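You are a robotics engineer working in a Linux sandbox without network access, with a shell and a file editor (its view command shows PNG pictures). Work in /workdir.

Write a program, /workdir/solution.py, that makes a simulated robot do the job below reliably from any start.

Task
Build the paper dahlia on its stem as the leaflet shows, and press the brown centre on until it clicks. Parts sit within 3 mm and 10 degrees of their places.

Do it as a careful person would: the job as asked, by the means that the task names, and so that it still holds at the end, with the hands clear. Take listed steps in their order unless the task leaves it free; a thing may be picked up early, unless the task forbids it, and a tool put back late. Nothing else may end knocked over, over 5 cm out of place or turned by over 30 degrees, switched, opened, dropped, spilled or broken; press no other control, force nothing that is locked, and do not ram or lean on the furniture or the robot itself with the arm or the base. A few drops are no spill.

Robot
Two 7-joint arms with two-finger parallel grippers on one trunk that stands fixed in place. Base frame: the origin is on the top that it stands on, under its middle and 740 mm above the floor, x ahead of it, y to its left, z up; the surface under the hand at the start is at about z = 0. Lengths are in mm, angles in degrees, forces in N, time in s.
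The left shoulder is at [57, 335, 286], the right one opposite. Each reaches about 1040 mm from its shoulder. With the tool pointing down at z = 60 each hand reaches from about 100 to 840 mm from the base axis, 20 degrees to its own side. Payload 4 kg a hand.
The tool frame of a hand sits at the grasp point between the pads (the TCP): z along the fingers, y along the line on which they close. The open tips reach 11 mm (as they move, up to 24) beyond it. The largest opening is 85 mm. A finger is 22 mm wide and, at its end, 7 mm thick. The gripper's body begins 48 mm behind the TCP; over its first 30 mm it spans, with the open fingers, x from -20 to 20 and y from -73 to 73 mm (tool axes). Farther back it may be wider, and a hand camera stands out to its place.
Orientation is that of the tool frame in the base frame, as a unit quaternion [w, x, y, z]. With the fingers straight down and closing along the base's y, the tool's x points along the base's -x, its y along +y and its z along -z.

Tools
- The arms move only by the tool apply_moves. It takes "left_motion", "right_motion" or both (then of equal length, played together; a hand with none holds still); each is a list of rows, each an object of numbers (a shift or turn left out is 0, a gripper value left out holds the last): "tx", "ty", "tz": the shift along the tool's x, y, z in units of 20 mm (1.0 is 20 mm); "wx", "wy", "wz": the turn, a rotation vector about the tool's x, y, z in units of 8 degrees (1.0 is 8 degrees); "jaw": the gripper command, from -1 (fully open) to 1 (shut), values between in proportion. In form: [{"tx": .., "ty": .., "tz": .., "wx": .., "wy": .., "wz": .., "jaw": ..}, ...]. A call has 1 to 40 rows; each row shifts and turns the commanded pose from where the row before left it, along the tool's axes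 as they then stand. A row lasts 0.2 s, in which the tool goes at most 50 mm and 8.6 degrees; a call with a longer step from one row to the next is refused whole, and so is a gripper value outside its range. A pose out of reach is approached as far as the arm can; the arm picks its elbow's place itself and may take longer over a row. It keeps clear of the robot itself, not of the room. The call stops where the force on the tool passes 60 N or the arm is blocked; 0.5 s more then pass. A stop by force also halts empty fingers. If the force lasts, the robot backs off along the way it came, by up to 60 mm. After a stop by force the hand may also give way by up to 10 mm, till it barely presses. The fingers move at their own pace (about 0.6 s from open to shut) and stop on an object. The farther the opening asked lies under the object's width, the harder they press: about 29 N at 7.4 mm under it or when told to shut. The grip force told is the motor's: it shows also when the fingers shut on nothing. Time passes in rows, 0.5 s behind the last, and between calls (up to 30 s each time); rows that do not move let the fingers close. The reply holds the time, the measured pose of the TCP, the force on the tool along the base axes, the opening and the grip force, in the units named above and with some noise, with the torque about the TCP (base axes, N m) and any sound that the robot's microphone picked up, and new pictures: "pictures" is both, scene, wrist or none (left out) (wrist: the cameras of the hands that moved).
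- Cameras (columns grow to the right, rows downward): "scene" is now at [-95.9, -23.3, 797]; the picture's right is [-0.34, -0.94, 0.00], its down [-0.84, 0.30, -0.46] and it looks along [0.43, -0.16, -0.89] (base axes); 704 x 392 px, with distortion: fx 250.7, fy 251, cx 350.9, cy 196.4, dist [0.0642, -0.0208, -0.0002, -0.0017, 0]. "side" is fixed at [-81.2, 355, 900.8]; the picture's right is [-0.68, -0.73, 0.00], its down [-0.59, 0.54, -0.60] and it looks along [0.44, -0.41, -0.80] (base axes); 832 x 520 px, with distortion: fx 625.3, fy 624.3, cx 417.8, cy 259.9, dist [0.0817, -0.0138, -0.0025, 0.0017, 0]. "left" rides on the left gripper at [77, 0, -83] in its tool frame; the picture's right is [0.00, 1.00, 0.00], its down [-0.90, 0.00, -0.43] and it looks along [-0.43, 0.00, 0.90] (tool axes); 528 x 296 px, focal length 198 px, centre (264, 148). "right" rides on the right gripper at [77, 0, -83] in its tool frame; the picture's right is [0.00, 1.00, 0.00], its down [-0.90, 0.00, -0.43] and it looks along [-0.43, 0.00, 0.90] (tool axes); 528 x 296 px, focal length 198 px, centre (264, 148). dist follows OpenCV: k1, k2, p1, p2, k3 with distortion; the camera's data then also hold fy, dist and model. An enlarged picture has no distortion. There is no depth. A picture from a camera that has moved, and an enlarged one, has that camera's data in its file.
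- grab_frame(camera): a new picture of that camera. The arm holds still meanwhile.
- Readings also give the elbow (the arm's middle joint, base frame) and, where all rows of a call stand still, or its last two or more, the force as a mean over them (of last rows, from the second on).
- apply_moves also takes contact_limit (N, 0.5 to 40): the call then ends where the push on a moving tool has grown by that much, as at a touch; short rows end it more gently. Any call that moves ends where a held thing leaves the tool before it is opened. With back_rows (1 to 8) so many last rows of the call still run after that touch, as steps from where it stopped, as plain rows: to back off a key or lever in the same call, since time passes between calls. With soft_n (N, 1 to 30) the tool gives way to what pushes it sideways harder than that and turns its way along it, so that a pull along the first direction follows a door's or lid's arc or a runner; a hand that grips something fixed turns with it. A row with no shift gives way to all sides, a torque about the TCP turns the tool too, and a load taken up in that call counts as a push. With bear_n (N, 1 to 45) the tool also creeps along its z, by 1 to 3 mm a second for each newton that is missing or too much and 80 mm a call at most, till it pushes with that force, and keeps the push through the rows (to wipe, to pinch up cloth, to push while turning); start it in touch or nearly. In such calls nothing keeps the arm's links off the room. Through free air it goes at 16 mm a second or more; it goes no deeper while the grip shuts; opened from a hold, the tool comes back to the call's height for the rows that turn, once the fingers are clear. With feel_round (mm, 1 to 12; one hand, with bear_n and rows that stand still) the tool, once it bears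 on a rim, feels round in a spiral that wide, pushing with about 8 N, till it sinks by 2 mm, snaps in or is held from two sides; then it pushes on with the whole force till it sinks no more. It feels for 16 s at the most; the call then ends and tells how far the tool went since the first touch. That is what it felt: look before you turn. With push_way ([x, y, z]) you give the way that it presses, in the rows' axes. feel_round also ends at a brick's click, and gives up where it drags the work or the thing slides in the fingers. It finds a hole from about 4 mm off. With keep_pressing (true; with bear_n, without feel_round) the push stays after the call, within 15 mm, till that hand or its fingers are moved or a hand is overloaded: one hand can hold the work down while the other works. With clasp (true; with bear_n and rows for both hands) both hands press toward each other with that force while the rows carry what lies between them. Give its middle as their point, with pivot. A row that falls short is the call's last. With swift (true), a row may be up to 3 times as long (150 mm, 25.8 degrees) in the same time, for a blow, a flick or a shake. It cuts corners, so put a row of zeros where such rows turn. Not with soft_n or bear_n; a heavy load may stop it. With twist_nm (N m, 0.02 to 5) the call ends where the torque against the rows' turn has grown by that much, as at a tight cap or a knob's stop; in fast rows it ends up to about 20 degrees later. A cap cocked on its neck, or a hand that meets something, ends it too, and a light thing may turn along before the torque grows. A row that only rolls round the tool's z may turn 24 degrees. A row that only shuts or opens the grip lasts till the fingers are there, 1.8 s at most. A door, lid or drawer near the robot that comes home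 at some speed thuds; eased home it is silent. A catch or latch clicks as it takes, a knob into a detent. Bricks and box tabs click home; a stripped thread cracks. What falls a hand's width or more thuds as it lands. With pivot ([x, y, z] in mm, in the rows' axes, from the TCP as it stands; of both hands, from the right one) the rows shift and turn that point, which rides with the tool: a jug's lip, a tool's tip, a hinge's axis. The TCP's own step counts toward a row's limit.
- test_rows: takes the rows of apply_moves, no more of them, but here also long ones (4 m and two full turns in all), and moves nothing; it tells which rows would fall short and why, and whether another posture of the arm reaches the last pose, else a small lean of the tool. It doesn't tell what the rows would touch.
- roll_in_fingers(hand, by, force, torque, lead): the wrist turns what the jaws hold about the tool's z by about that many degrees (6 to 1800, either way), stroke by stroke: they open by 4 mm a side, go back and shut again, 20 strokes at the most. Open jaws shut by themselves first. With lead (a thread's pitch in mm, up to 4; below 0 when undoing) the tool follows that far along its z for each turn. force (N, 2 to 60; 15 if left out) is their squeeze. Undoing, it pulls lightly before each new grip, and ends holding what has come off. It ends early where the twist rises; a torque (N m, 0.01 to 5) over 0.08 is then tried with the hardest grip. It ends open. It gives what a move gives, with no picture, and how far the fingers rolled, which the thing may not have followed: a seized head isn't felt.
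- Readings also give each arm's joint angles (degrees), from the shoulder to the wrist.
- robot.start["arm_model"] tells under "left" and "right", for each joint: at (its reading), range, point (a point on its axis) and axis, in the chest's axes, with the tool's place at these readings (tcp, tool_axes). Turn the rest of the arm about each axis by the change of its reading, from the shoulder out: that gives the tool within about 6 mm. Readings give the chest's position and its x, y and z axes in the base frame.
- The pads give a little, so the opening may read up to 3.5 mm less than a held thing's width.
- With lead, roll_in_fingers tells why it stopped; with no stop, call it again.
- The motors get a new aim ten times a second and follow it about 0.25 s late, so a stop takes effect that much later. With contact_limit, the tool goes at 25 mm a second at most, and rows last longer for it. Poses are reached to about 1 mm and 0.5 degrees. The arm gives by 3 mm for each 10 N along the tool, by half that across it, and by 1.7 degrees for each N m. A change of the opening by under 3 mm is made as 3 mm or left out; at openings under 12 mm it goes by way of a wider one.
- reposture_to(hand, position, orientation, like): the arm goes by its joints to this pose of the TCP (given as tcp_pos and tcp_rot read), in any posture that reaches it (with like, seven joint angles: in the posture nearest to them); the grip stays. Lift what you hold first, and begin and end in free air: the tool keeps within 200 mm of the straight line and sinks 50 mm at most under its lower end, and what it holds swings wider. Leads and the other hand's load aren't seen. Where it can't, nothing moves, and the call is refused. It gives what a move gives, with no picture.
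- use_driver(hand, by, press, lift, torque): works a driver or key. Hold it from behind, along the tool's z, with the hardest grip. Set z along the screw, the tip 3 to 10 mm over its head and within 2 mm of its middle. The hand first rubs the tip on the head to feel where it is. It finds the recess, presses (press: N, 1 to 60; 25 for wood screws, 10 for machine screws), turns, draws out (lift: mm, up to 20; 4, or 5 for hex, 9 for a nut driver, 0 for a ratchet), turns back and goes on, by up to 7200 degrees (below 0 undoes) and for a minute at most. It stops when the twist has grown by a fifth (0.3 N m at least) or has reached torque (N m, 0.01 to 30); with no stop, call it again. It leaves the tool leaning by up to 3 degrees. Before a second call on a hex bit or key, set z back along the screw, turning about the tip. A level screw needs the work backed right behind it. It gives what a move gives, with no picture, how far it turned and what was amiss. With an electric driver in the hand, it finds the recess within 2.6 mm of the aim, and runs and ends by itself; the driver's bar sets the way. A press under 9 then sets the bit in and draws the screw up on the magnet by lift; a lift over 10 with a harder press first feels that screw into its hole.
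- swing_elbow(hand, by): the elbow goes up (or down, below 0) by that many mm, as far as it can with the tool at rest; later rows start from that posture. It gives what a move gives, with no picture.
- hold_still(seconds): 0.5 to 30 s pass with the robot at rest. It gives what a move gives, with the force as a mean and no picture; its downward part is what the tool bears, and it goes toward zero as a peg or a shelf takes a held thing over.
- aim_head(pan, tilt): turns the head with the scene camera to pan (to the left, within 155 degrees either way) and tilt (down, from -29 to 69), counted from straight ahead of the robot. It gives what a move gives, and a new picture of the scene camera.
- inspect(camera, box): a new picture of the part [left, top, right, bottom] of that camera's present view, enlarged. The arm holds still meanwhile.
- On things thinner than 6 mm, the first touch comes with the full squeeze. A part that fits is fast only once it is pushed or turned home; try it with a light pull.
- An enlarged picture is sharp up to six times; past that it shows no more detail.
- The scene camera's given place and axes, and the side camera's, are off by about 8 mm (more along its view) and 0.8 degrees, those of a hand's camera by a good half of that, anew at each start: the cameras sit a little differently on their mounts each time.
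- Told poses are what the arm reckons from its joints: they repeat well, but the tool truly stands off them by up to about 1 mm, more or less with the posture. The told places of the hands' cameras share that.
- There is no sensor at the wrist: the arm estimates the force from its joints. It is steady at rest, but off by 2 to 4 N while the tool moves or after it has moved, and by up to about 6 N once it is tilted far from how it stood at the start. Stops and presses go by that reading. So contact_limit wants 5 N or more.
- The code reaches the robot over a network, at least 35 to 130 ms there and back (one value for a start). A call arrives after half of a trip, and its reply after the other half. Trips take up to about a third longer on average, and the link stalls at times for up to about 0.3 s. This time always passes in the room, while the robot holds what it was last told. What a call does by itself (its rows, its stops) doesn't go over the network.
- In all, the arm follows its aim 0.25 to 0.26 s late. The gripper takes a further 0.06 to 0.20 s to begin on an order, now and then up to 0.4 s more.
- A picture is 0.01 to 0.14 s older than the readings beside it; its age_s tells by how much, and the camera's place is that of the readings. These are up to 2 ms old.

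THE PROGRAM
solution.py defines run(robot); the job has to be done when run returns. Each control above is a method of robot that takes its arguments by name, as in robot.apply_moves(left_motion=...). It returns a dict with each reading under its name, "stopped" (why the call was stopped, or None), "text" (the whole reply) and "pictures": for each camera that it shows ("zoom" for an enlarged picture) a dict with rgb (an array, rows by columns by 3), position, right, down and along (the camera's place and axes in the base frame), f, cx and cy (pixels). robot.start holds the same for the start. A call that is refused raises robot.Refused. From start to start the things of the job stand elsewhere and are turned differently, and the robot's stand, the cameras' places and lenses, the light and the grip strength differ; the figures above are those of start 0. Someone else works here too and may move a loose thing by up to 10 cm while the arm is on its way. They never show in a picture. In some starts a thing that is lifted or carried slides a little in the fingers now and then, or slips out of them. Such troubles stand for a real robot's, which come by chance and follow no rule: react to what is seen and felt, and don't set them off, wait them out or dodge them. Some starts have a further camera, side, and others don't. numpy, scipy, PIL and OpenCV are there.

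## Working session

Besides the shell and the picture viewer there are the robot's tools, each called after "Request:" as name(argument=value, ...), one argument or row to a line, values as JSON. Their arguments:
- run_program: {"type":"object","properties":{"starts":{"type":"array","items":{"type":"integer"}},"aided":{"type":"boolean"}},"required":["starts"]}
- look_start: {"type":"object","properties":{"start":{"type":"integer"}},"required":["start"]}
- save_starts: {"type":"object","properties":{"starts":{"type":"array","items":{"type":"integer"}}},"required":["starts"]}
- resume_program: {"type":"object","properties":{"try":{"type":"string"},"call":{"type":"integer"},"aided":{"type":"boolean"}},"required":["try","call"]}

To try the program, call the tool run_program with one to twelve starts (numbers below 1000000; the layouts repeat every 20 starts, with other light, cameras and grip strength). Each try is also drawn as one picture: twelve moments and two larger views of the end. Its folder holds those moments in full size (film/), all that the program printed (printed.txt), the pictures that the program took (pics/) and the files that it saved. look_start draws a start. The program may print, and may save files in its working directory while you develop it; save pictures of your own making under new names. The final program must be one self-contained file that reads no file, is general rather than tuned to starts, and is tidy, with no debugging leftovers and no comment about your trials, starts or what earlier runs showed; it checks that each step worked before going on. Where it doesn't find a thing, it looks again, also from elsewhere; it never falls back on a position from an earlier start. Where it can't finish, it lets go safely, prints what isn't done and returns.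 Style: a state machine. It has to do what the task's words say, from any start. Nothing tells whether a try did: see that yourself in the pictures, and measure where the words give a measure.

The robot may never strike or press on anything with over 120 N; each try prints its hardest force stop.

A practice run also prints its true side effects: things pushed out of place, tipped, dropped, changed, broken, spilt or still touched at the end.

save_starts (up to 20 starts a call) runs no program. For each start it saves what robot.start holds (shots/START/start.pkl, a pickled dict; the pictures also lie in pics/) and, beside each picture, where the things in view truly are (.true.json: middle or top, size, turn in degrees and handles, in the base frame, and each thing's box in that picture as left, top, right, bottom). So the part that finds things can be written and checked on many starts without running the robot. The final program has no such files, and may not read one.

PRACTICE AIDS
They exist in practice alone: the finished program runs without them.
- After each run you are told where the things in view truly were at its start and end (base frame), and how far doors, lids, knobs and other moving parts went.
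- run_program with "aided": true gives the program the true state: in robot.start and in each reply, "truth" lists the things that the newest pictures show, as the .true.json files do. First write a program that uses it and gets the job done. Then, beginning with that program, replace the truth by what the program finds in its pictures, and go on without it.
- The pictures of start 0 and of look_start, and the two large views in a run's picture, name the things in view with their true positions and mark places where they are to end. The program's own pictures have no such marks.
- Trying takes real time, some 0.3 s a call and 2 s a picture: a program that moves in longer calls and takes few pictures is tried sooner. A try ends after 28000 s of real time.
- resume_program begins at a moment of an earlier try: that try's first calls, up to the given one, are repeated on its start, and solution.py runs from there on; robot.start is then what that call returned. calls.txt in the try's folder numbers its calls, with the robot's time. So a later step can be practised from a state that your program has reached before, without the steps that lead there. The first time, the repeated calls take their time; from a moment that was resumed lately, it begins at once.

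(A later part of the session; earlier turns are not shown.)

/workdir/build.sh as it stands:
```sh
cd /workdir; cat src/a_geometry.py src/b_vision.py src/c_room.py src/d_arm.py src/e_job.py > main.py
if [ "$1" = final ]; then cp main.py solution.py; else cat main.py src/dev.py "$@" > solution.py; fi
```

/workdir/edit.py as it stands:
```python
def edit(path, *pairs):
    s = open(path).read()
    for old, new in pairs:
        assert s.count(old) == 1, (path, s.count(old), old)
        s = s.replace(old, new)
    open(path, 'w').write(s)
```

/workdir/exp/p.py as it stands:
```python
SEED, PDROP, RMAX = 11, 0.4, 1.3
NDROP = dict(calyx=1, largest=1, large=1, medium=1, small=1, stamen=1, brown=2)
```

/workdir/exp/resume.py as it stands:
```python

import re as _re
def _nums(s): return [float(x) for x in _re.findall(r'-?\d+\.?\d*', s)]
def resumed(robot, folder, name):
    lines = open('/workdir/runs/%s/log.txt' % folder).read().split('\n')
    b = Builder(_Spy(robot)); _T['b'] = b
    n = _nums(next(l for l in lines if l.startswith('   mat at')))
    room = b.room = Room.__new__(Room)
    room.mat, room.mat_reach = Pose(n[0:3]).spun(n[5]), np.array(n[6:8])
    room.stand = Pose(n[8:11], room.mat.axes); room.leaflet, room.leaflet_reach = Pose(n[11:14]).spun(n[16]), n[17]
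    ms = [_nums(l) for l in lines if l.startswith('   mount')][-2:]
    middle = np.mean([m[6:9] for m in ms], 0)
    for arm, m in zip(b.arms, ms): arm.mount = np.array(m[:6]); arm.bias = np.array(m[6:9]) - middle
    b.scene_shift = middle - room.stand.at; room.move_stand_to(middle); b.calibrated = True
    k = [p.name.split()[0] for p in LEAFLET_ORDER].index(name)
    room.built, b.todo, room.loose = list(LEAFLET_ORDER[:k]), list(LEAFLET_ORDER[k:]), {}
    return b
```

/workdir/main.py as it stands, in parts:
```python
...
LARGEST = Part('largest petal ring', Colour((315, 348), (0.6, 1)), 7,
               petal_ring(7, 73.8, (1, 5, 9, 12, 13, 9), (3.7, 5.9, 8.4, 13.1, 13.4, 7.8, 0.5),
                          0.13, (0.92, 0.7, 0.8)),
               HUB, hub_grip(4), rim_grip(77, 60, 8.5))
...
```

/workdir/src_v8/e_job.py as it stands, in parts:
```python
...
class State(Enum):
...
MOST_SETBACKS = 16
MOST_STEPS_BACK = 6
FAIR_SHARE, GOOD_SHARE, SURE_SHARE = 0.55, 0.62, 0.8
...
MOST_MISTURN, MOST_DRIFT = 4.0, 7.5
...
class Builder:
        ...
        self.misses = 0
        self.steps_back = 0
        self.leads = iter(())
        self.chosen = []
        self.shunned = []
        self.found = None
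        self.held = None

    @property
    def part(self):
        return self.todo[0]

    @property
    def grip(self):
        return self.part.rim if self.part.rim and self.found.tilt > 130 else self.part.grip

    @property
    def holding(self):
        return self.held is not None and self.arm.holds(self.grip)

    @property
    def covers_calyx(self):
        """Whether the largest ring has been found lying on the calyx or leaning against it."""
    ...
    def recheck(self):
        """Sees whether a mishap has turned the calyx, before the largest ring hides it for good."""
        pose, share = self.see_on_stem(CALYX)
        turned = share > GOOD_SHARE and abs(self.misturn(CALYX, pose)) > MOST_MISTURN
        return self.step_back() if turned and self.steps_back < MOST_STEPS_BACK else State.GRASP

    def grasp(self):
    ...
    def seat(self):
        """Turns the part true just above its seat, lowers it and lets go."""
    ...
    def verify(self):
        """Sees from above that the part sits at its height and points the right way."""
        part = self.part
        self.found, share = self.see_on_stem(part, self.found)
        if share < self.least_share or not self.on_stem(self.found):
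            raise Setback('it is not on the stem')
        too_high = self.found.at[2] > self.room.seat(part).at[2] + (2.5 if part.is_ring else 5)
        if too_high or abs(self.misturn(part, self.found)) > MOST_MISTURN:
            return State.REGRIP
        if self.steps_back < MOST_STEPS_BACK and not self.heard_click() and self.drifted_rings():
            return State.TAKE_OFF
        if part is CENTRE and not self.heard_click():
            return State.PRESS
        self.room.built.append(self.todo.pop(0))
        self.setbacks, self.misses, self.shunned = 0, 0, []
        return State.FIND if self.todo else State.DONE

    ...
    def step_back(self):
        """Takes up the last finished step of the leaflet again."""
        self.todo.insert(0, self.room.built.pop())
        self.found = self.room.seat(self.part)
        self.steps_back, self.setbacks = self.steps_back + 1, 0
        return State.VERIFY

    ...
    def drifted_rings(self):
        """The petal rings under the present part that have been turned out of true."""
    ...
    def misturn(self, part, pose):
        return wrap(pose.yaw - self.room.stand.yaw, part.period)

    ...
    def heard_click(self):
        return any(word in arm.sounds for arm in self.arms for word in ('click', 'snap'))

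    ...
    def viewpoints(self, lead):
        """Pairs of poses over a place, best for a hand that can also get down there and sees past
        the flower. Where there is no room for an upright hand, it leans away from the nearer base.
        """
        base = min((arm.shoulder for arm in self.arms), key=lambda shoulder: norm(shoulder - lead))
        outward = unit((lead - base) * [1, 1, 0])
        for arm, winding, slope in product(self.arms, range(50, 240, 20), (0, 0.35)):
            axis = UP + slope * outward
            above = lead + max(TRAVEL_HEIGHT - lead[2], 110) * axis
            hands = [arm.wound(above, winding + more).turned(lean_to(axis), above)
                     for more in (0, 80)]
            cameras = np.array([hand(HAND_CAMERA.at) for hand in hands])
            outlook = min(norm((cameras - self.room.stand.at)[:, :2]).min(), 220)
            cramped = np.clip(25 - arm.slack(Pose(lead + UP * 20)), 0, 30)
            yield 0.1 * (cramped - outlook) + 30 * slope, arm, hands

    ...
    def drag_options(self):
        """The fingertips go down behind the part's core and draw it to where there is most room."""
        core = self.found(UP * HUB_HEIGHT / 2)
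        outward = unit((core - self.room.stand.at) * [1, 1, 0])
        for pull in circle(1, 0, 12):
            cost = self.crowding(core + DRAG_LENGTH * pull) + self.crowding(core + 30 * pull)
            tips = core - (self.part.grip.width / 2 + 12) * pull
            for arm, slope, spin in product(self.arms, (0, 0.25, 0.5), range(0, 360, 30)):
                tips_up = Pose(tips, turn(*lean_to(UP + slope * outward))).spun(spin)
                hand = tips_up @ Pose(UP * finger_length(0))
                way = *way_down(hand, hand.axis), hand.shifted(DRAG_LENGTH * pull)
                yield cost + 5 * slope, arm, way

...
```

View /workdir/pics/m198.png

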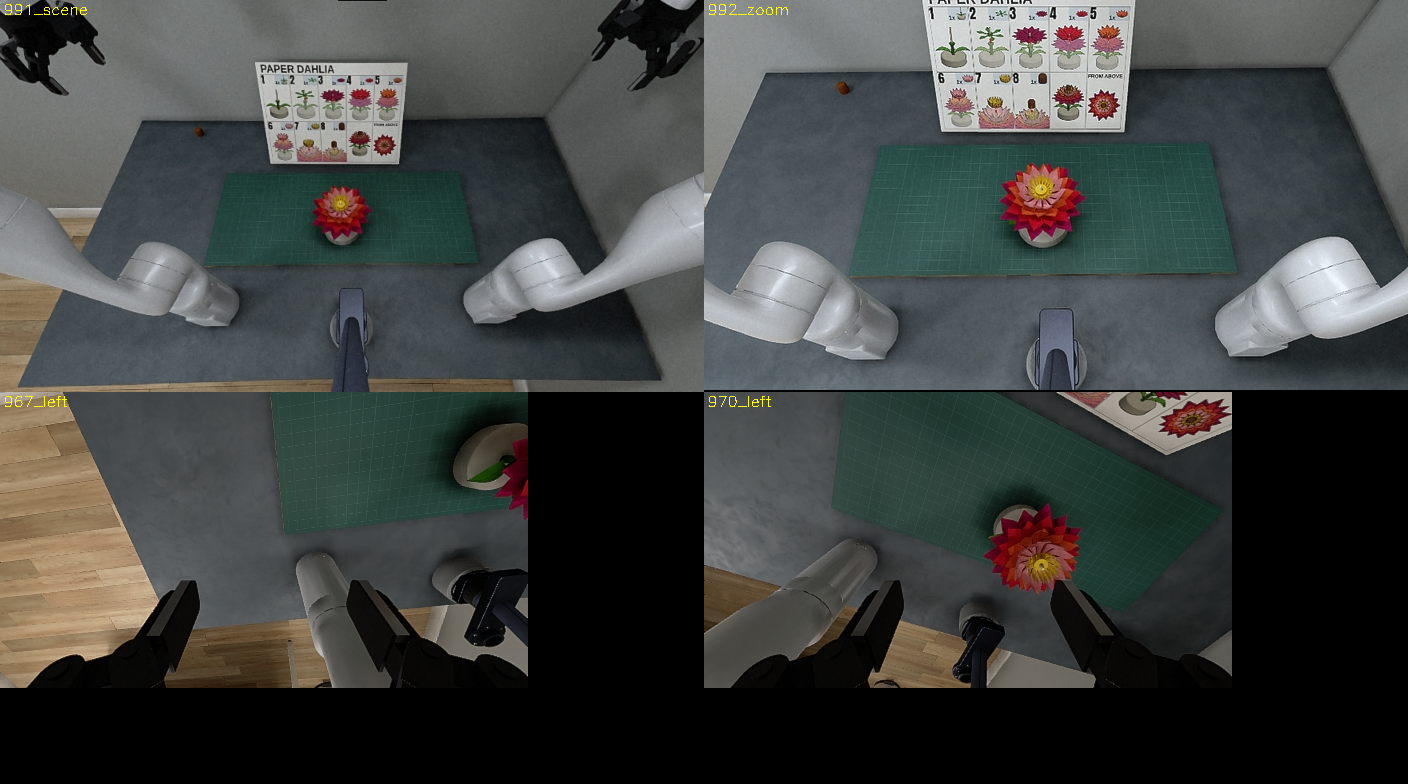

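```bash
cd /workdir && cp -r src src_v9 && python3 - <<'E'
from edit import edit
edit('src/e_job.py',
("""        the flower. Where there is no room for an upright hand, it leans away from the nearer base.
""","""        the flower. Where there is no room for an upright hand, it leans from the nearer base or to it.
""".replace("the flower. Where there is no room for an upright hand, it leans from the nearer base or to it.","the flower. Where there is no room for an upright hand, it leans outward or back.")),
("range(50, 240, 20), (0, 0.35)):","range(50, 240, 20), (0, 0.35, -0.5)):"),
("yield 0.1 * (cramped - outlook) + 30 * slope, arm, hands","yield 0.1 * (cramped - outlook) + 30 * abs(slope), arm, hands"),
("product(self.arms, (0, 0.25, 0.5), range(0, 360, 30)):","product(self.arms, (0, 0.25, 0.5, -0.6), range(0, 360, 30)):"),
("yield cost + 5 * slope, arm, way","yield cost + 5 * abs(slope), arm, way"),
("MOST_STEPS_BACK = 6","MOST_STEPS_BACK = 8"),
("""        \"\"\"Sees from above that the part sits at its height and points the right way.\"\"\"
""","""        \"\"\"Sees from above that the part sits at its height and points the right way.

        If the largest ring is far out of true, it may have turned the calyx that it hides.
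        \"\"\"
"""),
("""        too_high = self.found.at[2] > self.room.seat(part).at[2] + (2.5 if part.is_ring else 5)
        if too_high or abs(self.misturn(part, self.found)) > MOST_MISTURN:
            return State.REGRIP
        if self.steps_back < MOST_STEPS_BACK and not self.heard_click() and self.drifted_rings():
            return State.TAKE_OFF
""","""        misturn = abs(self.misturn(part, self.found))
        if self.may_step_back and part is LARGEST and misturn > MOST_DRIFT:
            return State.TAKE_OFF
        too_high = self.found.at[2] > self.room.seat(part).at[2] + (2.5 if part.is_ring else 5)
        if too_high or misturn > MOST_MISTURN:
            return State.REGRIP
        if self.may_step_back and self.drifted_rings():
            return State.TAKE_OFF
"""),
("""        return self.step_back() if turned and self.steps_back < MOST_STEPS_BACK else State.GRASP
""","""        return self.step_back() if turned and self.may_step_back else State.GRASP
"""),
("""    @property
    def least_share(self):
""","""    @property
    def may_step_back(self):
        return self.steps_back < MOST_STEPS_BACK and not self.heard_click()

    @property
    def least_share(self):
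"""),
)
E
awk 'length>100' src/e_job.py; sed -n 660,672p runs/048_start198/calls.txt | cut -c1-160; sed -n 288,296p runs/048_start191/calls.txt | cut -c1-160; cat exp/go2.py
echo "FOLDER, NAME, STOP, MOST_SETBACKS = '048_start198', 'brown', 0, 16" > exp/p.py; sh build.sh exp/p.py exp/resume.py exp/go.py
```

```text
660 864.7 s apply_moves
661 864.8 s test_rows
662 866.4 s apply_moves
663 867.5 s hold_still
664 867.6 s inspect
665 868.7 s test_rows
666 873.4 s apply_moves
667 874.4 s apply_moves
668 876.2 s apply_moves
669 880.2 s apply_moves
670 881.4 s aim_head
671 881.5 s inspect
672 881.7 s test_rows
288 350.6 s apply_moves
289 352.1 s apply_moves
290 353.1 s hold_still
291 354.0 s apply_moves
292 355.0 s apply_moves
293 356.9 s apply_moves
294 359.3 s apply_moves
295 361.1 s apply_moves
296 364.2 s reposture_to

def run(robot):
    b = resumed(robot, FOLDER, NAME); first = b.part
    b.survey = lambda: State.FIND; b.setbacks = 1
    if STOP:
        def stop(): print('STOP', _tr(first)); return State.DONE
        b.align = stop; b.withdraw = lambda: None
    b.run()
```

Request:
resume_program(
  try="048_start198",
  call=669,
  aided=true,
)

```text
start 198: the program ran to its end; ended at 1407 s after 397 calls; force stops 0; side effects: none; picture: runs/049_start198/film.png
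truly, at the start (base frame, mm): calyx middle [191.0, -152.0, 14.0], turned 28.0 degrees; largest petal ring middle [365.0, 202.0, 16.0], turned -90.0 degrees; large petal ring middle [390.0, -156.0, 20.0], turned 108.0 degrees; medium petal ring middle [232.0, 393.0, 24.0], turned 71.0 degrees; small petal ring middle [204.0, 197.0, 25.0], turned -170.0 degrees; stamen ring middle [165.0, -283.0, 21.0], turned 33.0 degrees; flower centre middle [137.0, 83.0, 12.0], turned 72.0 degrees; dahlia leaflet middle [594.0, 50.0, 133.0], turned -91.0 degrees; dahlia project board middle [310.0, 25.0, 5.0], turned -90.0 degrees; dahlia stem stand middle [265.0, 25.0, 86.0], turned -90.0 degrees
truly, at the end (base frame, mm): calyx middle [265.0, 25.0, 99.0], turned -30.0 degrees; largest petal ring middle [262.0, 26.0, 110.0], turned 169.0 degrees; large petal ring middle [263.0, 25.0, 125.0], turned 170.0 degrees; medium petal ring middle [265.0, 25.0, 139.0], turned 146.0 degrees; small petal ring middle [265.0, 25.0, 150.0], turned -149.0 degrees; stamen ring middle [265.0, 25.0, 156.0], turned -90.0 degrees; flower centre middle [265.0, 25.0, 168.0], turned -73.0 degrees
brown centre, align: the left arm was stopped: stopped in row 4 (left hand): the held thing left the tool; the commanded pose is now the measured one
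The dahlia is built and its centre has clicked on.
```

```bash
cd /workdir && grep -v -e ELBOW runs/049_start198/log.txt | cut -c1-200 | head -120
```

```text
[find] brown centre #0 t=0 left
   joints [[-76, 34, -96, 74, 36, 106, 100], [-60, 14, -47, 74, 10, 97, 126]]
[examine] brown centre #2 t=881.4 right
   choose left at[525.4 483.8 230. ] lean[  8.  -25.3] yaw 167.6 wind 150 slack 164  0.0s
   d001 0.96 at[628.8 517.9   0.2] lean[-0.1 -0.1] yaw 9.4   TRUE c[630.0, 518.0, 14.0] yaw -76.0 tilt 0 z[0.0, 27.0]
[grasp] brown centre #10 t=890.2 left
   choose left at[619.2 521.6  34.7] lean[-12.4 -32.9] yaw -20.6 wind 307 slack 216 skew 35 0.2s
   d002 0.94 at[628.5 518.6   0.5] lean[0.1 0. ] yaw 9.4   TRUE c[630.0, 518.0, 14.0] yaw -76.0 tilt 0 z[0.0, 27.0]
   feel [ 19.9  -7.3 -29.9] left 0.5 [613.9 523.3  41.9]
   feel [ 4.3 -1.6 -6.6] left 0.5 [618.5 521.2  35.7]
   closed asked 15.4 width 24.1 force 33.0
[lift] brown centre #23 t=913.1 left
   d003 0.90 at[628.5 517.9 194.4] lean[0. 0.] yaw 9.9 | rel at[-11.    0.3 -34.6] lean[ 0.2 35.2] yaw 30.4 w 24.1  TRUE c[630.0, 517.0, 207.0] yaw -76.0 tilt 0 z[194.0, 221.0]
[set_down] brown centre #28 t=917.6 left
   choose left at[411.3 311.1  43.2] lean[34.7  6.1] yaw 100.0 wind 127 slack 182  0.4s
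     #32 t=933.9 apply_moves stopped=stopped in row 23 (left hand): touch heard=None [412.2, 312.2, 44.2] [-2.3, -1.0, 1.6] w 24.1 []
   feel [ -0.7  -0.5 -45.3] left 2.0 [412.2 312.2  44.2]
[find] brown centre #35 t=938.8 left
   joints [[-76, 31, -91, 74, 32, 104, 103], [-60, 14, -47, 74, 10, 97, 126]]
[examine] brown centre #38 t=942.5 right
   choose left at[415.  325.3 230. ] lean[0. 0.] yaw 148.4 wind 150 slack 187  0.0s
   d004 0.77 at[409.1 324.4   8.2] lean[0.8 0.5] yaw 13.8   TRUE c[410.0, 324.0, 23.0] yaw 45.0 tilt 0 z[9.0, 36.0]
[grasp] brown centre #46 t=951.3 left
   choose left at[409.4 323.9  46. ] lean[0.8 0.5] yaw 148.8 wind 151 slack 110 skew 0 0.1s
   d005 0.97 at[408.9 324.2   9. ] lean[-0.3 -0.4] yaw 13.7   TRUE c[410.0, 324.0, 23.0] yaw 45.0 tilt 0 z[9.0, 36.0]
   feel [ -0.1  -0.1 -36.9] left 0.5 [408.3 324.4  55.4]
   feel [ 0.1 -0.  -8. ] left -0.5 [408.6 323.7  46. ]
   closed asked 15.4 width 24.1 force 32.9
[lift] brown centre #62 t=971.0 left
   d006 1.00 at[408.2 323.1 193.1] lean[-1.  -0.1] yaw 12.6 | rel at[  0.8   0.5 -37.2] lean[0.6 0.2] yaw -136.2 w 24.1  TRUE c[410.0, 322.0, 207.0] yaw 46.0 tilt 1 z[193.0, 221.0]
[align] brown centre #67 t=975.5 left
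     #69 t=977.2 apply_moves stopped=stopped in row 4 (left hand): the held thing left the tool heard=thud [374.6, 254.3, 229.6] [-0.3, 0.0, 0.3] w 15.1 []
brown centre, align: the left arm was stopped: stopped in row 4 (left hand): the held thing left the tool; the commanded pose is now the measured one
[recover] brown centre #69 t=977.2 left
[find] brown centre #71 t=980.0 left
   joints [[-76, 33, -93, 74, 34, 106, 102], [-60, 14, -47, 74, 10, 97, 126]]
[examine] brown centre #74 t=983.6 right
   choose left at[394.7 283.4 230. ] lean[0. 0.] yaw 121.3 wind 130 slack 173  0.0s
   d007 0.97 at[391.1 283.1   9.6] lean[-0.1 -0. ] yaw -3.7   TRUE c[392.0, 283.0, 23.0] yaw 36.0 tilt 0 z[9.0, 36.0]
[grasp] brown centre #82 t=992.7 left
   choose left at[391.1 283.2  47.5] lean[-0.1 -0. ] yaw 146.3 wind 155 slack 93 skew 0 0.1s
   d008 0.99 at[390.6 283.1   9.3] lean[-0.2 -0.4] yaw -2.4   TRUE c[392.0, 283.0, 23.0] yaw 36.0 tilt 0 z[9.0, 36.0]
   feel [ -0.1  -0.2 -37.9] left -0.5 [390.6 283.5  54.6]
   feel [ 0.1 -0.  -8. ] left -0.2 [390.2 283.1  46.5]
   closed asked 14.8 width 24.1 force 33.3
[lift] brown centre #104 t=1019.3 left
   d009 0.94 at[389.6 282.7 192.2] lean[ 0.2 -0.7] yaw -2.1 | rel at[  0.3   0.5 -37.4] lean[-0.7 -0.3] yaw -148.4 w 24.1  TRUE c[391.0, 282.0, 206.0] yaw 36.0 tilt 0 z[192.0, 220.0]
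[align] brown centre #109 t=1023.9 left
   d010 0.92 at[262.9  25.6 174.1] lean[ 0.1 -0. ] yaw -104.6 | rel at[ -1.1   1.2 -37.4] lean[-0.6 -0.2] yaw -148.4 w 24.1  TRUE c[263.0, 25.0, 188.0] yaw -67.0 tilt 1 z[174.0, 201.0]
   d011 0.94 at[263.8  26.4 173.9] lean[0.1 0.1] yaw -104.6 | rel at[ -1.3   1.3 -37.7] lean[-0.6 -0.1] yaw -148.4 w 24.1  TRUE c[265.0, 25.0, 188.0] yaw -67.0 tilt 1 z[174.0, 201.0]
[thread] brown centre #118 t=1032.8 left
   feel [ -0.   -0.  -15.9] left -0.8 [265.8  25.6 194.9]
[seat] brown centre #119 t=1035.3 left
   d012 0.94 at[263.7  25.8 157.7] lean[ 0.1 -0.1] yaw -106.1 | rel at[ -1.3   1.2 -37.5] lean[-0.6 -0.2] yaw -149.9 w 24.1  TRUE c[264.0, 25.0, 171.0] yaw -67.0 tilt 1 z[158.0, 185.0]
   feel [-0.  -0.  -4.2] left 2.1 [265.7  25.6 193.1]
[verify] brown centre #124 t=1041.3 left
   d013 0.92 at[263.8  25.1 155.8] lean[-0.4  0.1] yaw -106.4   TRUE c[265.0, 25.0, 170.0] yaw -67.0 tilt 0 z[156.0, 183.0]
   d014 0.54 at[265.   25.8 143.1] lean[-0.   1.8] yaw -90.6   TRUE c[265.0, 25.0, 156.0] yaw -97.0 tilt 0 z[144.0, 168.0]
   d015 0.78 at[264.9  25.3 142.3] lean[ 0.8 -0.7] yaw -61.8   TRUE c[265.0, 25.0, 156.0] yaw -97.0 tilt 0 z[144.0, 168.0]
   d016 0.46 at[264.6  27.3 134.4] lean[-2.7 -1. ] yaw -94.3   TRUE c[265.0, 25.0, 150.0] yaw -160.0 tilt 0 z[134.0, 166.0]
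   d017 0.99 at[265.   25.  132.6] lean[-0.5 -0.1] yaw -39.8   TRUE c[265.0, 25.0, 150.0] yaw -160.0 tilt 0 z[134.0, 166.0]
   d018 1.00 at[264.7  24.9 123.7] lean[0.  0.1] yaw -94.0   TRUE c[265.0, 25.0, 139.0] yaw 146.0 tilt 0 z[124.0, 153.0]
   d019 1.00 at[264.7  24.9 123.7] lean[-0.   0.1] yaw -34.0   TRUE c[265.0, 25.0, 139.0] yaw 146.0 tilt 0 z[124.0, 153.0]
   d020 0.97 at[264.5  24.8 113.8] lean[-0.3  0.1] yaw -87.2   TRUE c[263.0, 25.0, 125.0] yaw 170.0 tilt 0 z[114.0, 136.0]
   d021 0.97 at[264.5  24.8 113.8] lean[-0.3  0.1] yaw -87.2   TRUE c[263.0, 25.0, 125.0] yaw 170.0 tilt 0 z[114.0, 136.0]
   d022 0.97 at[264.4  25.3 104.1] lean[-0.2 -0.1] yaw -88.4   TRUE c[262.0, 26.0, 110.0] yaw 169.0 tilt 0 z[104.0, 117.0]
   d023 0.50 at[264.5  25.1 104.5] lean[-0.5 -1.2] yaw -65.6   TRUE c[262.0, 26.0, 110.0] yaw 169.0 tilt 0 z[104.0, 117.0]
[take_off] brown centre #130 t=1046.2 left
   feel [ -0.1   0.3 -22.6] left -0.7 [264.6  25.4 200.9]
   feel [-0. -0. -8.] left 0.2 [264.   25.4 194. ]
   closed asked 15.4 width 24.1 force 32.7
   d024 0.96 at[263.5  26.2 191.6] lean[-0.5  0.2] yaw -106.5 | rel at[  0.2   1.2 -37.9] lean[-0.1  0.4] yaw -149.9 w 24.1  TRUE c[264.0, 26.0, 205.0] yaw -69.0 tilt 0 z[192.0, 219.0]
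[set_down] brown centre #147 t=1069.4 left
   choose left at[361.5 171.6  46.5] lean[0.4 0.2] yaw 120.0 wind 148 slack 103  0.4s
     #150 t=1079.7 apply_moves stopped=stopped in row 24 (left hand): touch heard=None [362.3, 171.4, 47.0] [-1.0, 0.4, 0.4] w 24.1 []
   feel [ -0.4   0.4 -46.2] left 1.5 [362.3 171.4  47. ]
[verify] stamen ring #153 t=1084.5 left
   d025 0.88 at[264.7  25.5 143.1] lean[ 0.3 -0.4] yaw -97.5   TRUE c[265.0, 25.0, 156.0] yaw -97.0 tilt 0 z[144.0, 168.0]
[regrip] stamen ring #157 t=1089.5 left
   feel [ -0.   -0.2 -36.4] left 0.9 [263.9  25.7 188.1]
   feel [-0. -0. -8.] left 0.9 [264.9  25.3 179.8]
   closed asked 42.4 width 45.5 force 10.6
[thread] stamen ring #181 t=1119.1 left
   feel [0.  0.  4.9] left 0.9 [264.9  25.6 183.9]
[seat] stamen ring #182 t=1120.3 left
   d026 0.91 at[264.   26.5 148.4] lean[-0.2 -0.1] yaw -97.6 | rel at[  0.2   1.1 -35.3] lean[-0.4 -0.1] yaw -144.2 w 45.5  TRUE c[265.0, 25.0, 160.0] yaw -97.0 tilt 0 z[148.0, 172.0]
   d027 0.89 at[264.   26.4 148.6] lean[-0.2  0. ] yaw -89.5 | rel at[  0.2   1.2 -35.6] lean[-0.3  0. ] yaw -144.2 w 45.5  TRUE c[265.0, 25.0, 160.0] yaw -89.0 tilt 0 z[148.0, 172.0]
   feel [-0.  -0.  -5.1] left 0.6 [265.   25.  179.7]
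[verify] stamen ring #190 t=1129.2 left
   d028 0.91 at[264.3  25.6 143.5] lean[ 0.2 -0.1] yaw -89.3   TRUE c[265.0, 25.0, 156.0] yaw -89.0 tilt 0 z[144.0, 168.0]
   d029 0.41 at[264.2  28.8 133. ] lean[1.5 2.3] yaw -91.8   TRUE c[265.0, 25.0, 150.0] yaw -160.0 tilt 0 z[134.0, 166.0]
   d030 0.97 at[264.9  25.4 132.8] lean[-0.5 -0.1] yaw -39.9   TRUE c[265.0, 25.0, 150.0] yaw -160.0 tilt 0 z[134.0, 166.0]
   d031 0.99 at[264.7  25.3 123.8] lean[0. 0.] yaw -94.0   TRUE c[265.0, 25.0, 139.0] yaw 146.0 tilt 0 z[124.0, 153.0]
   d032 0.99 at[264.7  25.3 123.8] lean[0. 0.] yaw -34.0   TRUE c[265.0, 25.0, 139.0] yaw 146.0 tilt 0 z[124.0, 153.0]
   d033 0.95 at[264.5  25.1 113.9] lean[-0.3  0.1] yaw -87.2   TRUE c[263.0, 25.0, 125.0] yaw 170.0 tilt 0 z[114.0, 136.0]
   d034 0.95 at[264.5  25.1 113.9] lean[-0.3  0. ] yaw -87.2   TRUE c[263.0, 25.0, 125.0] yaw 170.0 tilt 0 z[114.0, 136.0]
   d035 0.98 at[264.3  25.6 104.1] lean[-0.4  0.1] yaw -88.4   TRUE c[262.0, 26.0, 110.0] yaw 169.0 tilt 0 z[104.0, 117.0]
   d036 0.49 at[264.1  25.7 104.2] lean[0.6 1. ] yaw -59.8   TRUE c[262.0, 26.0, 110.0] yaw 169.0 tilt 0 z[104.0, 117.0]
[take_off] stamen ring #196 t=1134.3 left
   feel [ -0.3  -0.1 -36.4] left 0.9 [264.8  26.1 188.4]
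   feel [-0. -0. -8.] left 0.1 [264.4  25.9 179.7]
   closed asked 42.4 width 45.5 force 10.7
   d037 0.93 at[263.4  25.9 193. ] lean[-0.4 -0.1] yaw -89.3 | rel at[ -0.    1.  -35.6] lean[-0.5  0.6] yaw -144.0 w 45.5  TRUE c[264.0, 25.0, 205.0] yaw -89.0 tilt 0 z[193.0, 217.0]
[set_down] stamen ring #219 t=1166.1 left
   choose left at[ 213.3 -130.1   44.7] lean[ 0.6 -0.1] yaw 80.0 wind 152 slack 226  0.4s
     #222 t=1176.3 apply_moves stopped=stopped in row 24 (left hand): touch heard=None [213.2, -130.9, 45.3] [0.4, 1.4, 1.8] w 45.5 []
   feel [  0.5   0.4 -47.1] left 1.6 [ 213.2 -130.9   45.3]
[verify] small petal ring #225 t=1181.0 left
   d038 0.94 at[264.6  25.2 133.1] lean[-0.3  0. ] yaw -39.8   TRUE c[265.0, 25.0, 150.0] yaw -160.0 tilt 0 z[134.0, 166.0]
[regrip] small petal ring #229 t=1185.0 left
   feel [ -0.1   0.1 -54.4] left 1.2 [264.9  25.  171.2]
   feel [-0. -0. -8.] left 1.9 [264.5  25.2 163.9]
   closed asked 11.4 width 20.0 force 35.6
[thread] small petal ring #238 t=1201.9 left
   feel [0.  0.  4.9] left 1.8 [264.3  25.  166.9]
[seat] small petal ring #239 t=1203.2 left
   d039 0.73 at[264.6  26.  137.3] lean[-0.1 -0.6] yaw -40.2 | rel at[  0.8   1.  -29.5] lean[-0.2 -0.6] yaw -60.2 w 20.0  TRUE c[265.0, 25.0, 153.0] yaw -160.0 tilt 0 z[137.0, 170.0]
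   d040 0.73 at[264.7  26.1 137.2] lean[-0.1 -0.7] yaw -40.2 | rel at[  0.9   1.  -29.6] lean[-0.2 -0.7] yaw -60.2 w 20.0  TRUE c[265.0, 25.0, 153.0] yaw -160.0 tilt 0 z[137.0, 170.0]
   d041 0.70 at[264.8  26.5 137.4] lean[ 0.2 -1. ] yaw -29.6 | rel at[  1.1   1.  -29.9] lean[-0.3 -0.9] yaw -60.2 w 20.0  TRUE c[265.0, 26.0, 154.0] yaw -149.0 tilt 0 z[137.0, 170.0]
   d042 0.77 at[263.8  26.  138.5] lean[0.1 1.1] yaw -29.1 | rel at[ -0.    1.  -28.8] lean[0.6 1. ] yaw -59.7 w 20.0  TRUE c[265.0, 26.0, 154.0] yaw -149.0 tilt 0 z[137.0, 170.0]
```

```bash
cd /workdir && diff -u src_v9/e_job.py src/e_job.py; cat exp/p.py
```

```text
--- src_v9/e_job.py	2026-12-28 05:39:49.765372336 +0000
+++ src/e_job.py	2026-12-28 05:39:49.813655333 +0000
@@ -27,7 +27,7 @@
 
 
 MOST_SETBACKS = 16
-MOST_STEPS_BACK = 6
+MOST_STEPS_BACK = 8
 FAIR_SHARE, GOOD_SHARE, SURE_SHARE = 0.55, 0.62, 0.8
 MOST_SKEW = 14.0
 MOST_LEAN, MOST_TIPPING_LEAN = 58.0, 103.0
@@ -113,6 +113,10 @@
         return self.part is LARGEST and self.found.at[2] > COLLAR_TOP / 2
 
     @property
+    def may_step_back(self):
+        return self.steps_back < MOST_STEPS_BACK and not self.heard_click()
+
+    @property
     def least_share(self):
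         """How much of a model's edge has to fit. After some setbacks a poorer view has to do."""
         return GOOD_SHARE if self.setbacks < 3 else FAIR_SHARE
@@ -194,7 +198,7 @@
         """Sees whether a mishap has turned the calyx, before the largest ring hides it for good."""
         pose, share = self.see_on_stem(CALYX)
         turned = share > GOOD_SHARE and abs(self.misturn(CALYX, pose)) > MOST_MISTURN
-        return self.step_back() if turned and self.steps_back < MOST_STEPS_BACK else State.GRASP
+        return self.step_back() if turned and self.may_step_back else State.GRASP
 
     def grasp(self):
         """Hovers over the part, sees it once more, and feels its way down onto it."""
@@ -305,15 +309,21 @@
         return State.VERIFY
 
     def verify(self):
-        """Sees from above that the part sits at its height and points the right way."""
+        """Sees from above that the part sits at its height and points the right way.
+
+        If the largest ring is far out of true, it may have turned the calyx that it hides.
+        """
         part = self.part
         self.found, share = self.see_on_stem(part, self.found)
         if share < self.least_share or not self.on_stem(self.found):
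             raise Setback('it is not on the stem')
+        misturn = abs(self.misturn(part, self.found))
+        if self.may_step_back and part is LARGEST and misturn > MOST_DRIFT:
+            return State.TAKE_OFF
         too_high = self.found.at[2] > self.room.seat(part).at[2] + (2.5 if part.is_ring else 5)
-        if too_high or abs(self.misturn(part, self.found)) > MOST_MISTURN:
+        if too_high or misturn > MOST_MISTURN:
             return State.REGRIP
-        if self.steps_back < MOST_STEPS_BACK and not self.heard_click() and self.drifted_rings():
+        if self.may_step_back and self.drifted_rings():
             return State.TAKE_OFF
         if part is CENTRE and not self.heard_click():
             return State.PRESS
@@ -557,11 +567,11 @@
 
     def viewpoints(self, lead):
         """Pairs of poses over a place, best for a hand that can also get down there and sees past
-        the flower. Where there is no room for an upright hand, it leans away from the nearer base.
+        the flower. Where there is no room for an upright hand, it leans outward or back.
         """
         base = min((arm.shoulder for arm in self.arms), key=lambda shoulder: norm(shoulder - lead))
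         outward = unit((lead - base) * [1, 1, 0])
-        for arm, winding, slope in product(self.arms, range(50, 240, 20), (0, 0.35)):
+        for arm, winding, slope in product(self.arms, range(50, 240, 20), (0, 0.35, -0.5)):
             axis = UP + slope * outward
             above = lead + max(TRAVEL_HEIGHT - lead[2], 110) * axis
             hands = [arm.wound(above, winding + more).turned(lean_to(axis), above)
@@ -569,7 +579,7 @@
             cameras = np.array([hand(HAND_CAMERA.at) for hand in hands])
             outlook = min(norm((cameras - self.room.stand.at)[:, :2]).min(), 220)
             cramped = np.clip(25 - arm.slack(Pose(lead + UP * 20)), 0, 30)
-            yield 0.1 * (cramped - outlook) + 30 * slope, arm, hands
+            yield 0.1 * (cramped - outlook) + 30 * abs(slope), arm, hands
 
     def grasp_options(self):
         """Straight grasps are best. The stamens are taken with two long ones on each pad."""
@@ -600,11 +610,11 @@
         for pull in circle(1, 0, 12):
             cost = self.crowding(core + DRAG_LENGTH * pull) + self.crowding(core + 30 * pull)
             tips = core - (self.part.grip.width / 2 + 12) * pull
-            for arm, slope, spin in product(self.arms, (0, 0.25, 0.5), range(0, 360, 30)):
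+            for arm, slope, spin in product(self.arms, (0, 0.25, 0.5, -0.6), range(0, 360, 30)):
                 tips_up = Pose(tips, turn(*lean_to(UP + slope * outward))).spun(spin)
                 hand = tips_up @ Pose(UP * finger_length(0))
                 way = *way_down(hand, hand.axis), hand.shifted(DRAG_LENGTH * pull)
-                yield cost + 5 * slope, arm, way
+                yield cost + 5 * abs(slope), arm, way
 
     def set_down_options(self):
         """Best so that the part comes to rest upright, else on its side, else however it hangs.
FOLDER, NAME, STOP, MOST_SETBACKS = '048_start198', 'brown', 0, 16
```

```bash
cd /workdir && echo "FOLDER, NAME, STOP, MOST_SETBACKS = '048_start191', 'large', 0, 16" > exp/p.py; sh build.sh exp/p.py exp/resume.py exp/go2.py; python3 -c "import ast;ast.parse(open('solution.py').read())"
```

```text
(no output)
```

Request:
resume_program(
  try="048_start191",
  call=293,
  aided=true,
)

```text
start 191: the program ran to its end; ended at 1125 s after 594 calls; force stops 0; side effects: none; picture: runs/050_start191/film.png
truly, at the start (base frame, mm): calyx middle [246.0, -233.0, 14.0], turned -11.0 degrees; largest petal ring middle [427.0, 112.0, 16.0], turned -173.0 degrees; large petal ring middle [452.0, -247.0, 20.0], turned 180.0 degrees; medium petal ring middle [235.0, 305.0, 21.0], turned 179.0 degrees; small petal ring middle [203.0, 88.0, 23.0], turned -163.0 degrees; stamen ring middle [229.0, -368.0, 21.0], turned -89.0 degrees; flower centre middle [373.0, 248.0, 23.0], turned 175.0 degrees; dahlia leaflet middle [638.0, -64.0, 133.0], turned -92.0 degrees; dahlia stem stand middle [315.0, -75.0, 86.0], turned -90.0 degrees; dahlia project board middle [360.0, -75.0, 5.0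], turned -90.0 degrees
truly, at the end (base frame, mm): calyx middle [315.0, -75.0, 99.0], turned -91.0 degrees; largest petal ring middle [317.0, -77.0, 110.0], turned -39.0 degrees; large petal ring middle [317.0, -74.0, 125.0], turned 12.0 degrees; medium petal ring middle [315.0, -75.0, 139.0], turned 29.0 degrees; small petal ring middle [315.0, -75.0, 150.0], turned -91.0 degrees; stamen ring middle [315.0, -75.0, 156.0], turned -126.0 degrees; flower centre middle [315.0, -75.0, 168.0], turned 77.0 degrees
The dahlia is built and its centre has clicked on.
```

```bash
cd /workdir && grep -e '^\[' -e calyx runs/050_start191/log.txt | cut -c1-120 | head -50; cp -r src src_v10; sh build.sh final; awk 'length>100' solution.py; wc -l solution.py; grep -n -i -e 'open(' -e 'truth' -e 'log.txt' -e 'pickle' -e 'imwrite' -e 'DROP' -e 'start [0-9]' -e trial solution.py; grep -n 'print(' solution.py; python3 -m pyflakes solution.py 2>&1 | head
```

```text
[find] large petal ring #0 t=0 left
[examine] large petal ring #6 t=369.3 right
[examine] large petal ring #21 t=386.1 right
[examine] large petal ring #28 t=397.0 right
[grasp] large petal ring #43 t=424.8 right
[lift] large petal ring #63 t=450.8 right
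[align] large petal ring #69 t=455.9 right
[thread] large petal ring #80 t=469.5 right
[seat] large petal ring #81 t=476.1 right
[verify] large petal ring #86 t=482.0 right
[take_off] large petal ring #94 t=487.6 right
[set_down] large petal ring #108 t=512.5 right
[verify] largest petal ring #114 t=527.6 right
[take_off] largest petal ring #118 t=533.1 right
[set_down] largest petal ring #134 t=560.4 right
[verify] calyx #140 t=574.8 right
[regrip] calyx #144 t=578.9 right
[thread] calyx #153 t=598.7 right
[seat] calyx #154 t=599.8 right
[verify] calyx #162 t=607.7 right
[find] largest petal ring #170 t=614.6 right
[examine] largest petal ring #173 t=619.4 right
[grasp] largest petal ring #180 t=628.6 right
[lift] largest petal ring #201 t=658.7 left
[align] largest petal ring #206 t=663.1 left
[thread] largest petal ring #226 t=680.5 left
[seat] largest petal ring #227 t=688.2 left
[verify] largest petal ring #232 t=693.9 left
[find] large petal ring #240 t=700.1 left
[examine] large petal ring #243 t=705.4 right
[grasp] large petal ring #250 t=714.6 right
[lift] large petal ring #266 t=737.3 right
[align] large petal ring #271 t=741.5 right
[thread] large petal ring #283 t=752.9 right
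[seat] large petal ring #284 t=759.7 right
[verify] large petal ring #289 t=765.1 right
[find] medium petal ring #297 t=771.0 right
[examine] medium petal ring #300 t=776.0 right
[grasp] medium petal ring #307 t=783.9 left
[lift] medium petal ring #332 t=813.6 left
[align] medium petal ring #337 t=817.8 left
[thread] medium petal ring #351 t=832.6 left
[seat] medium petal ring #352 t=838.3 left
[verify] medium petal ring #360 t=846.0 left
[find] small petal ring #368 t=852.0 left
[examine] small petal ring #371 t=857.1 right
[grasp] small petal ring #378 t=866.7 right
[lift] small petal ring #398 t=890.5 right
[align] small petal ring #403 t=894.7 right
[thread] small petal ring #423 t=918.4 right
1642 solution.py
1080:                print(f'{self.part.name}, {state.name.lower()}: {setback}')
1089:            print('The dahlia is built and its centre has clicked on.')
1091:            print('Not done: ' + ', '.join(part.name for part in self.todo))
1348:                print(f'While withdrawing: {setback}')
python3.13: No module named pyflakes
```

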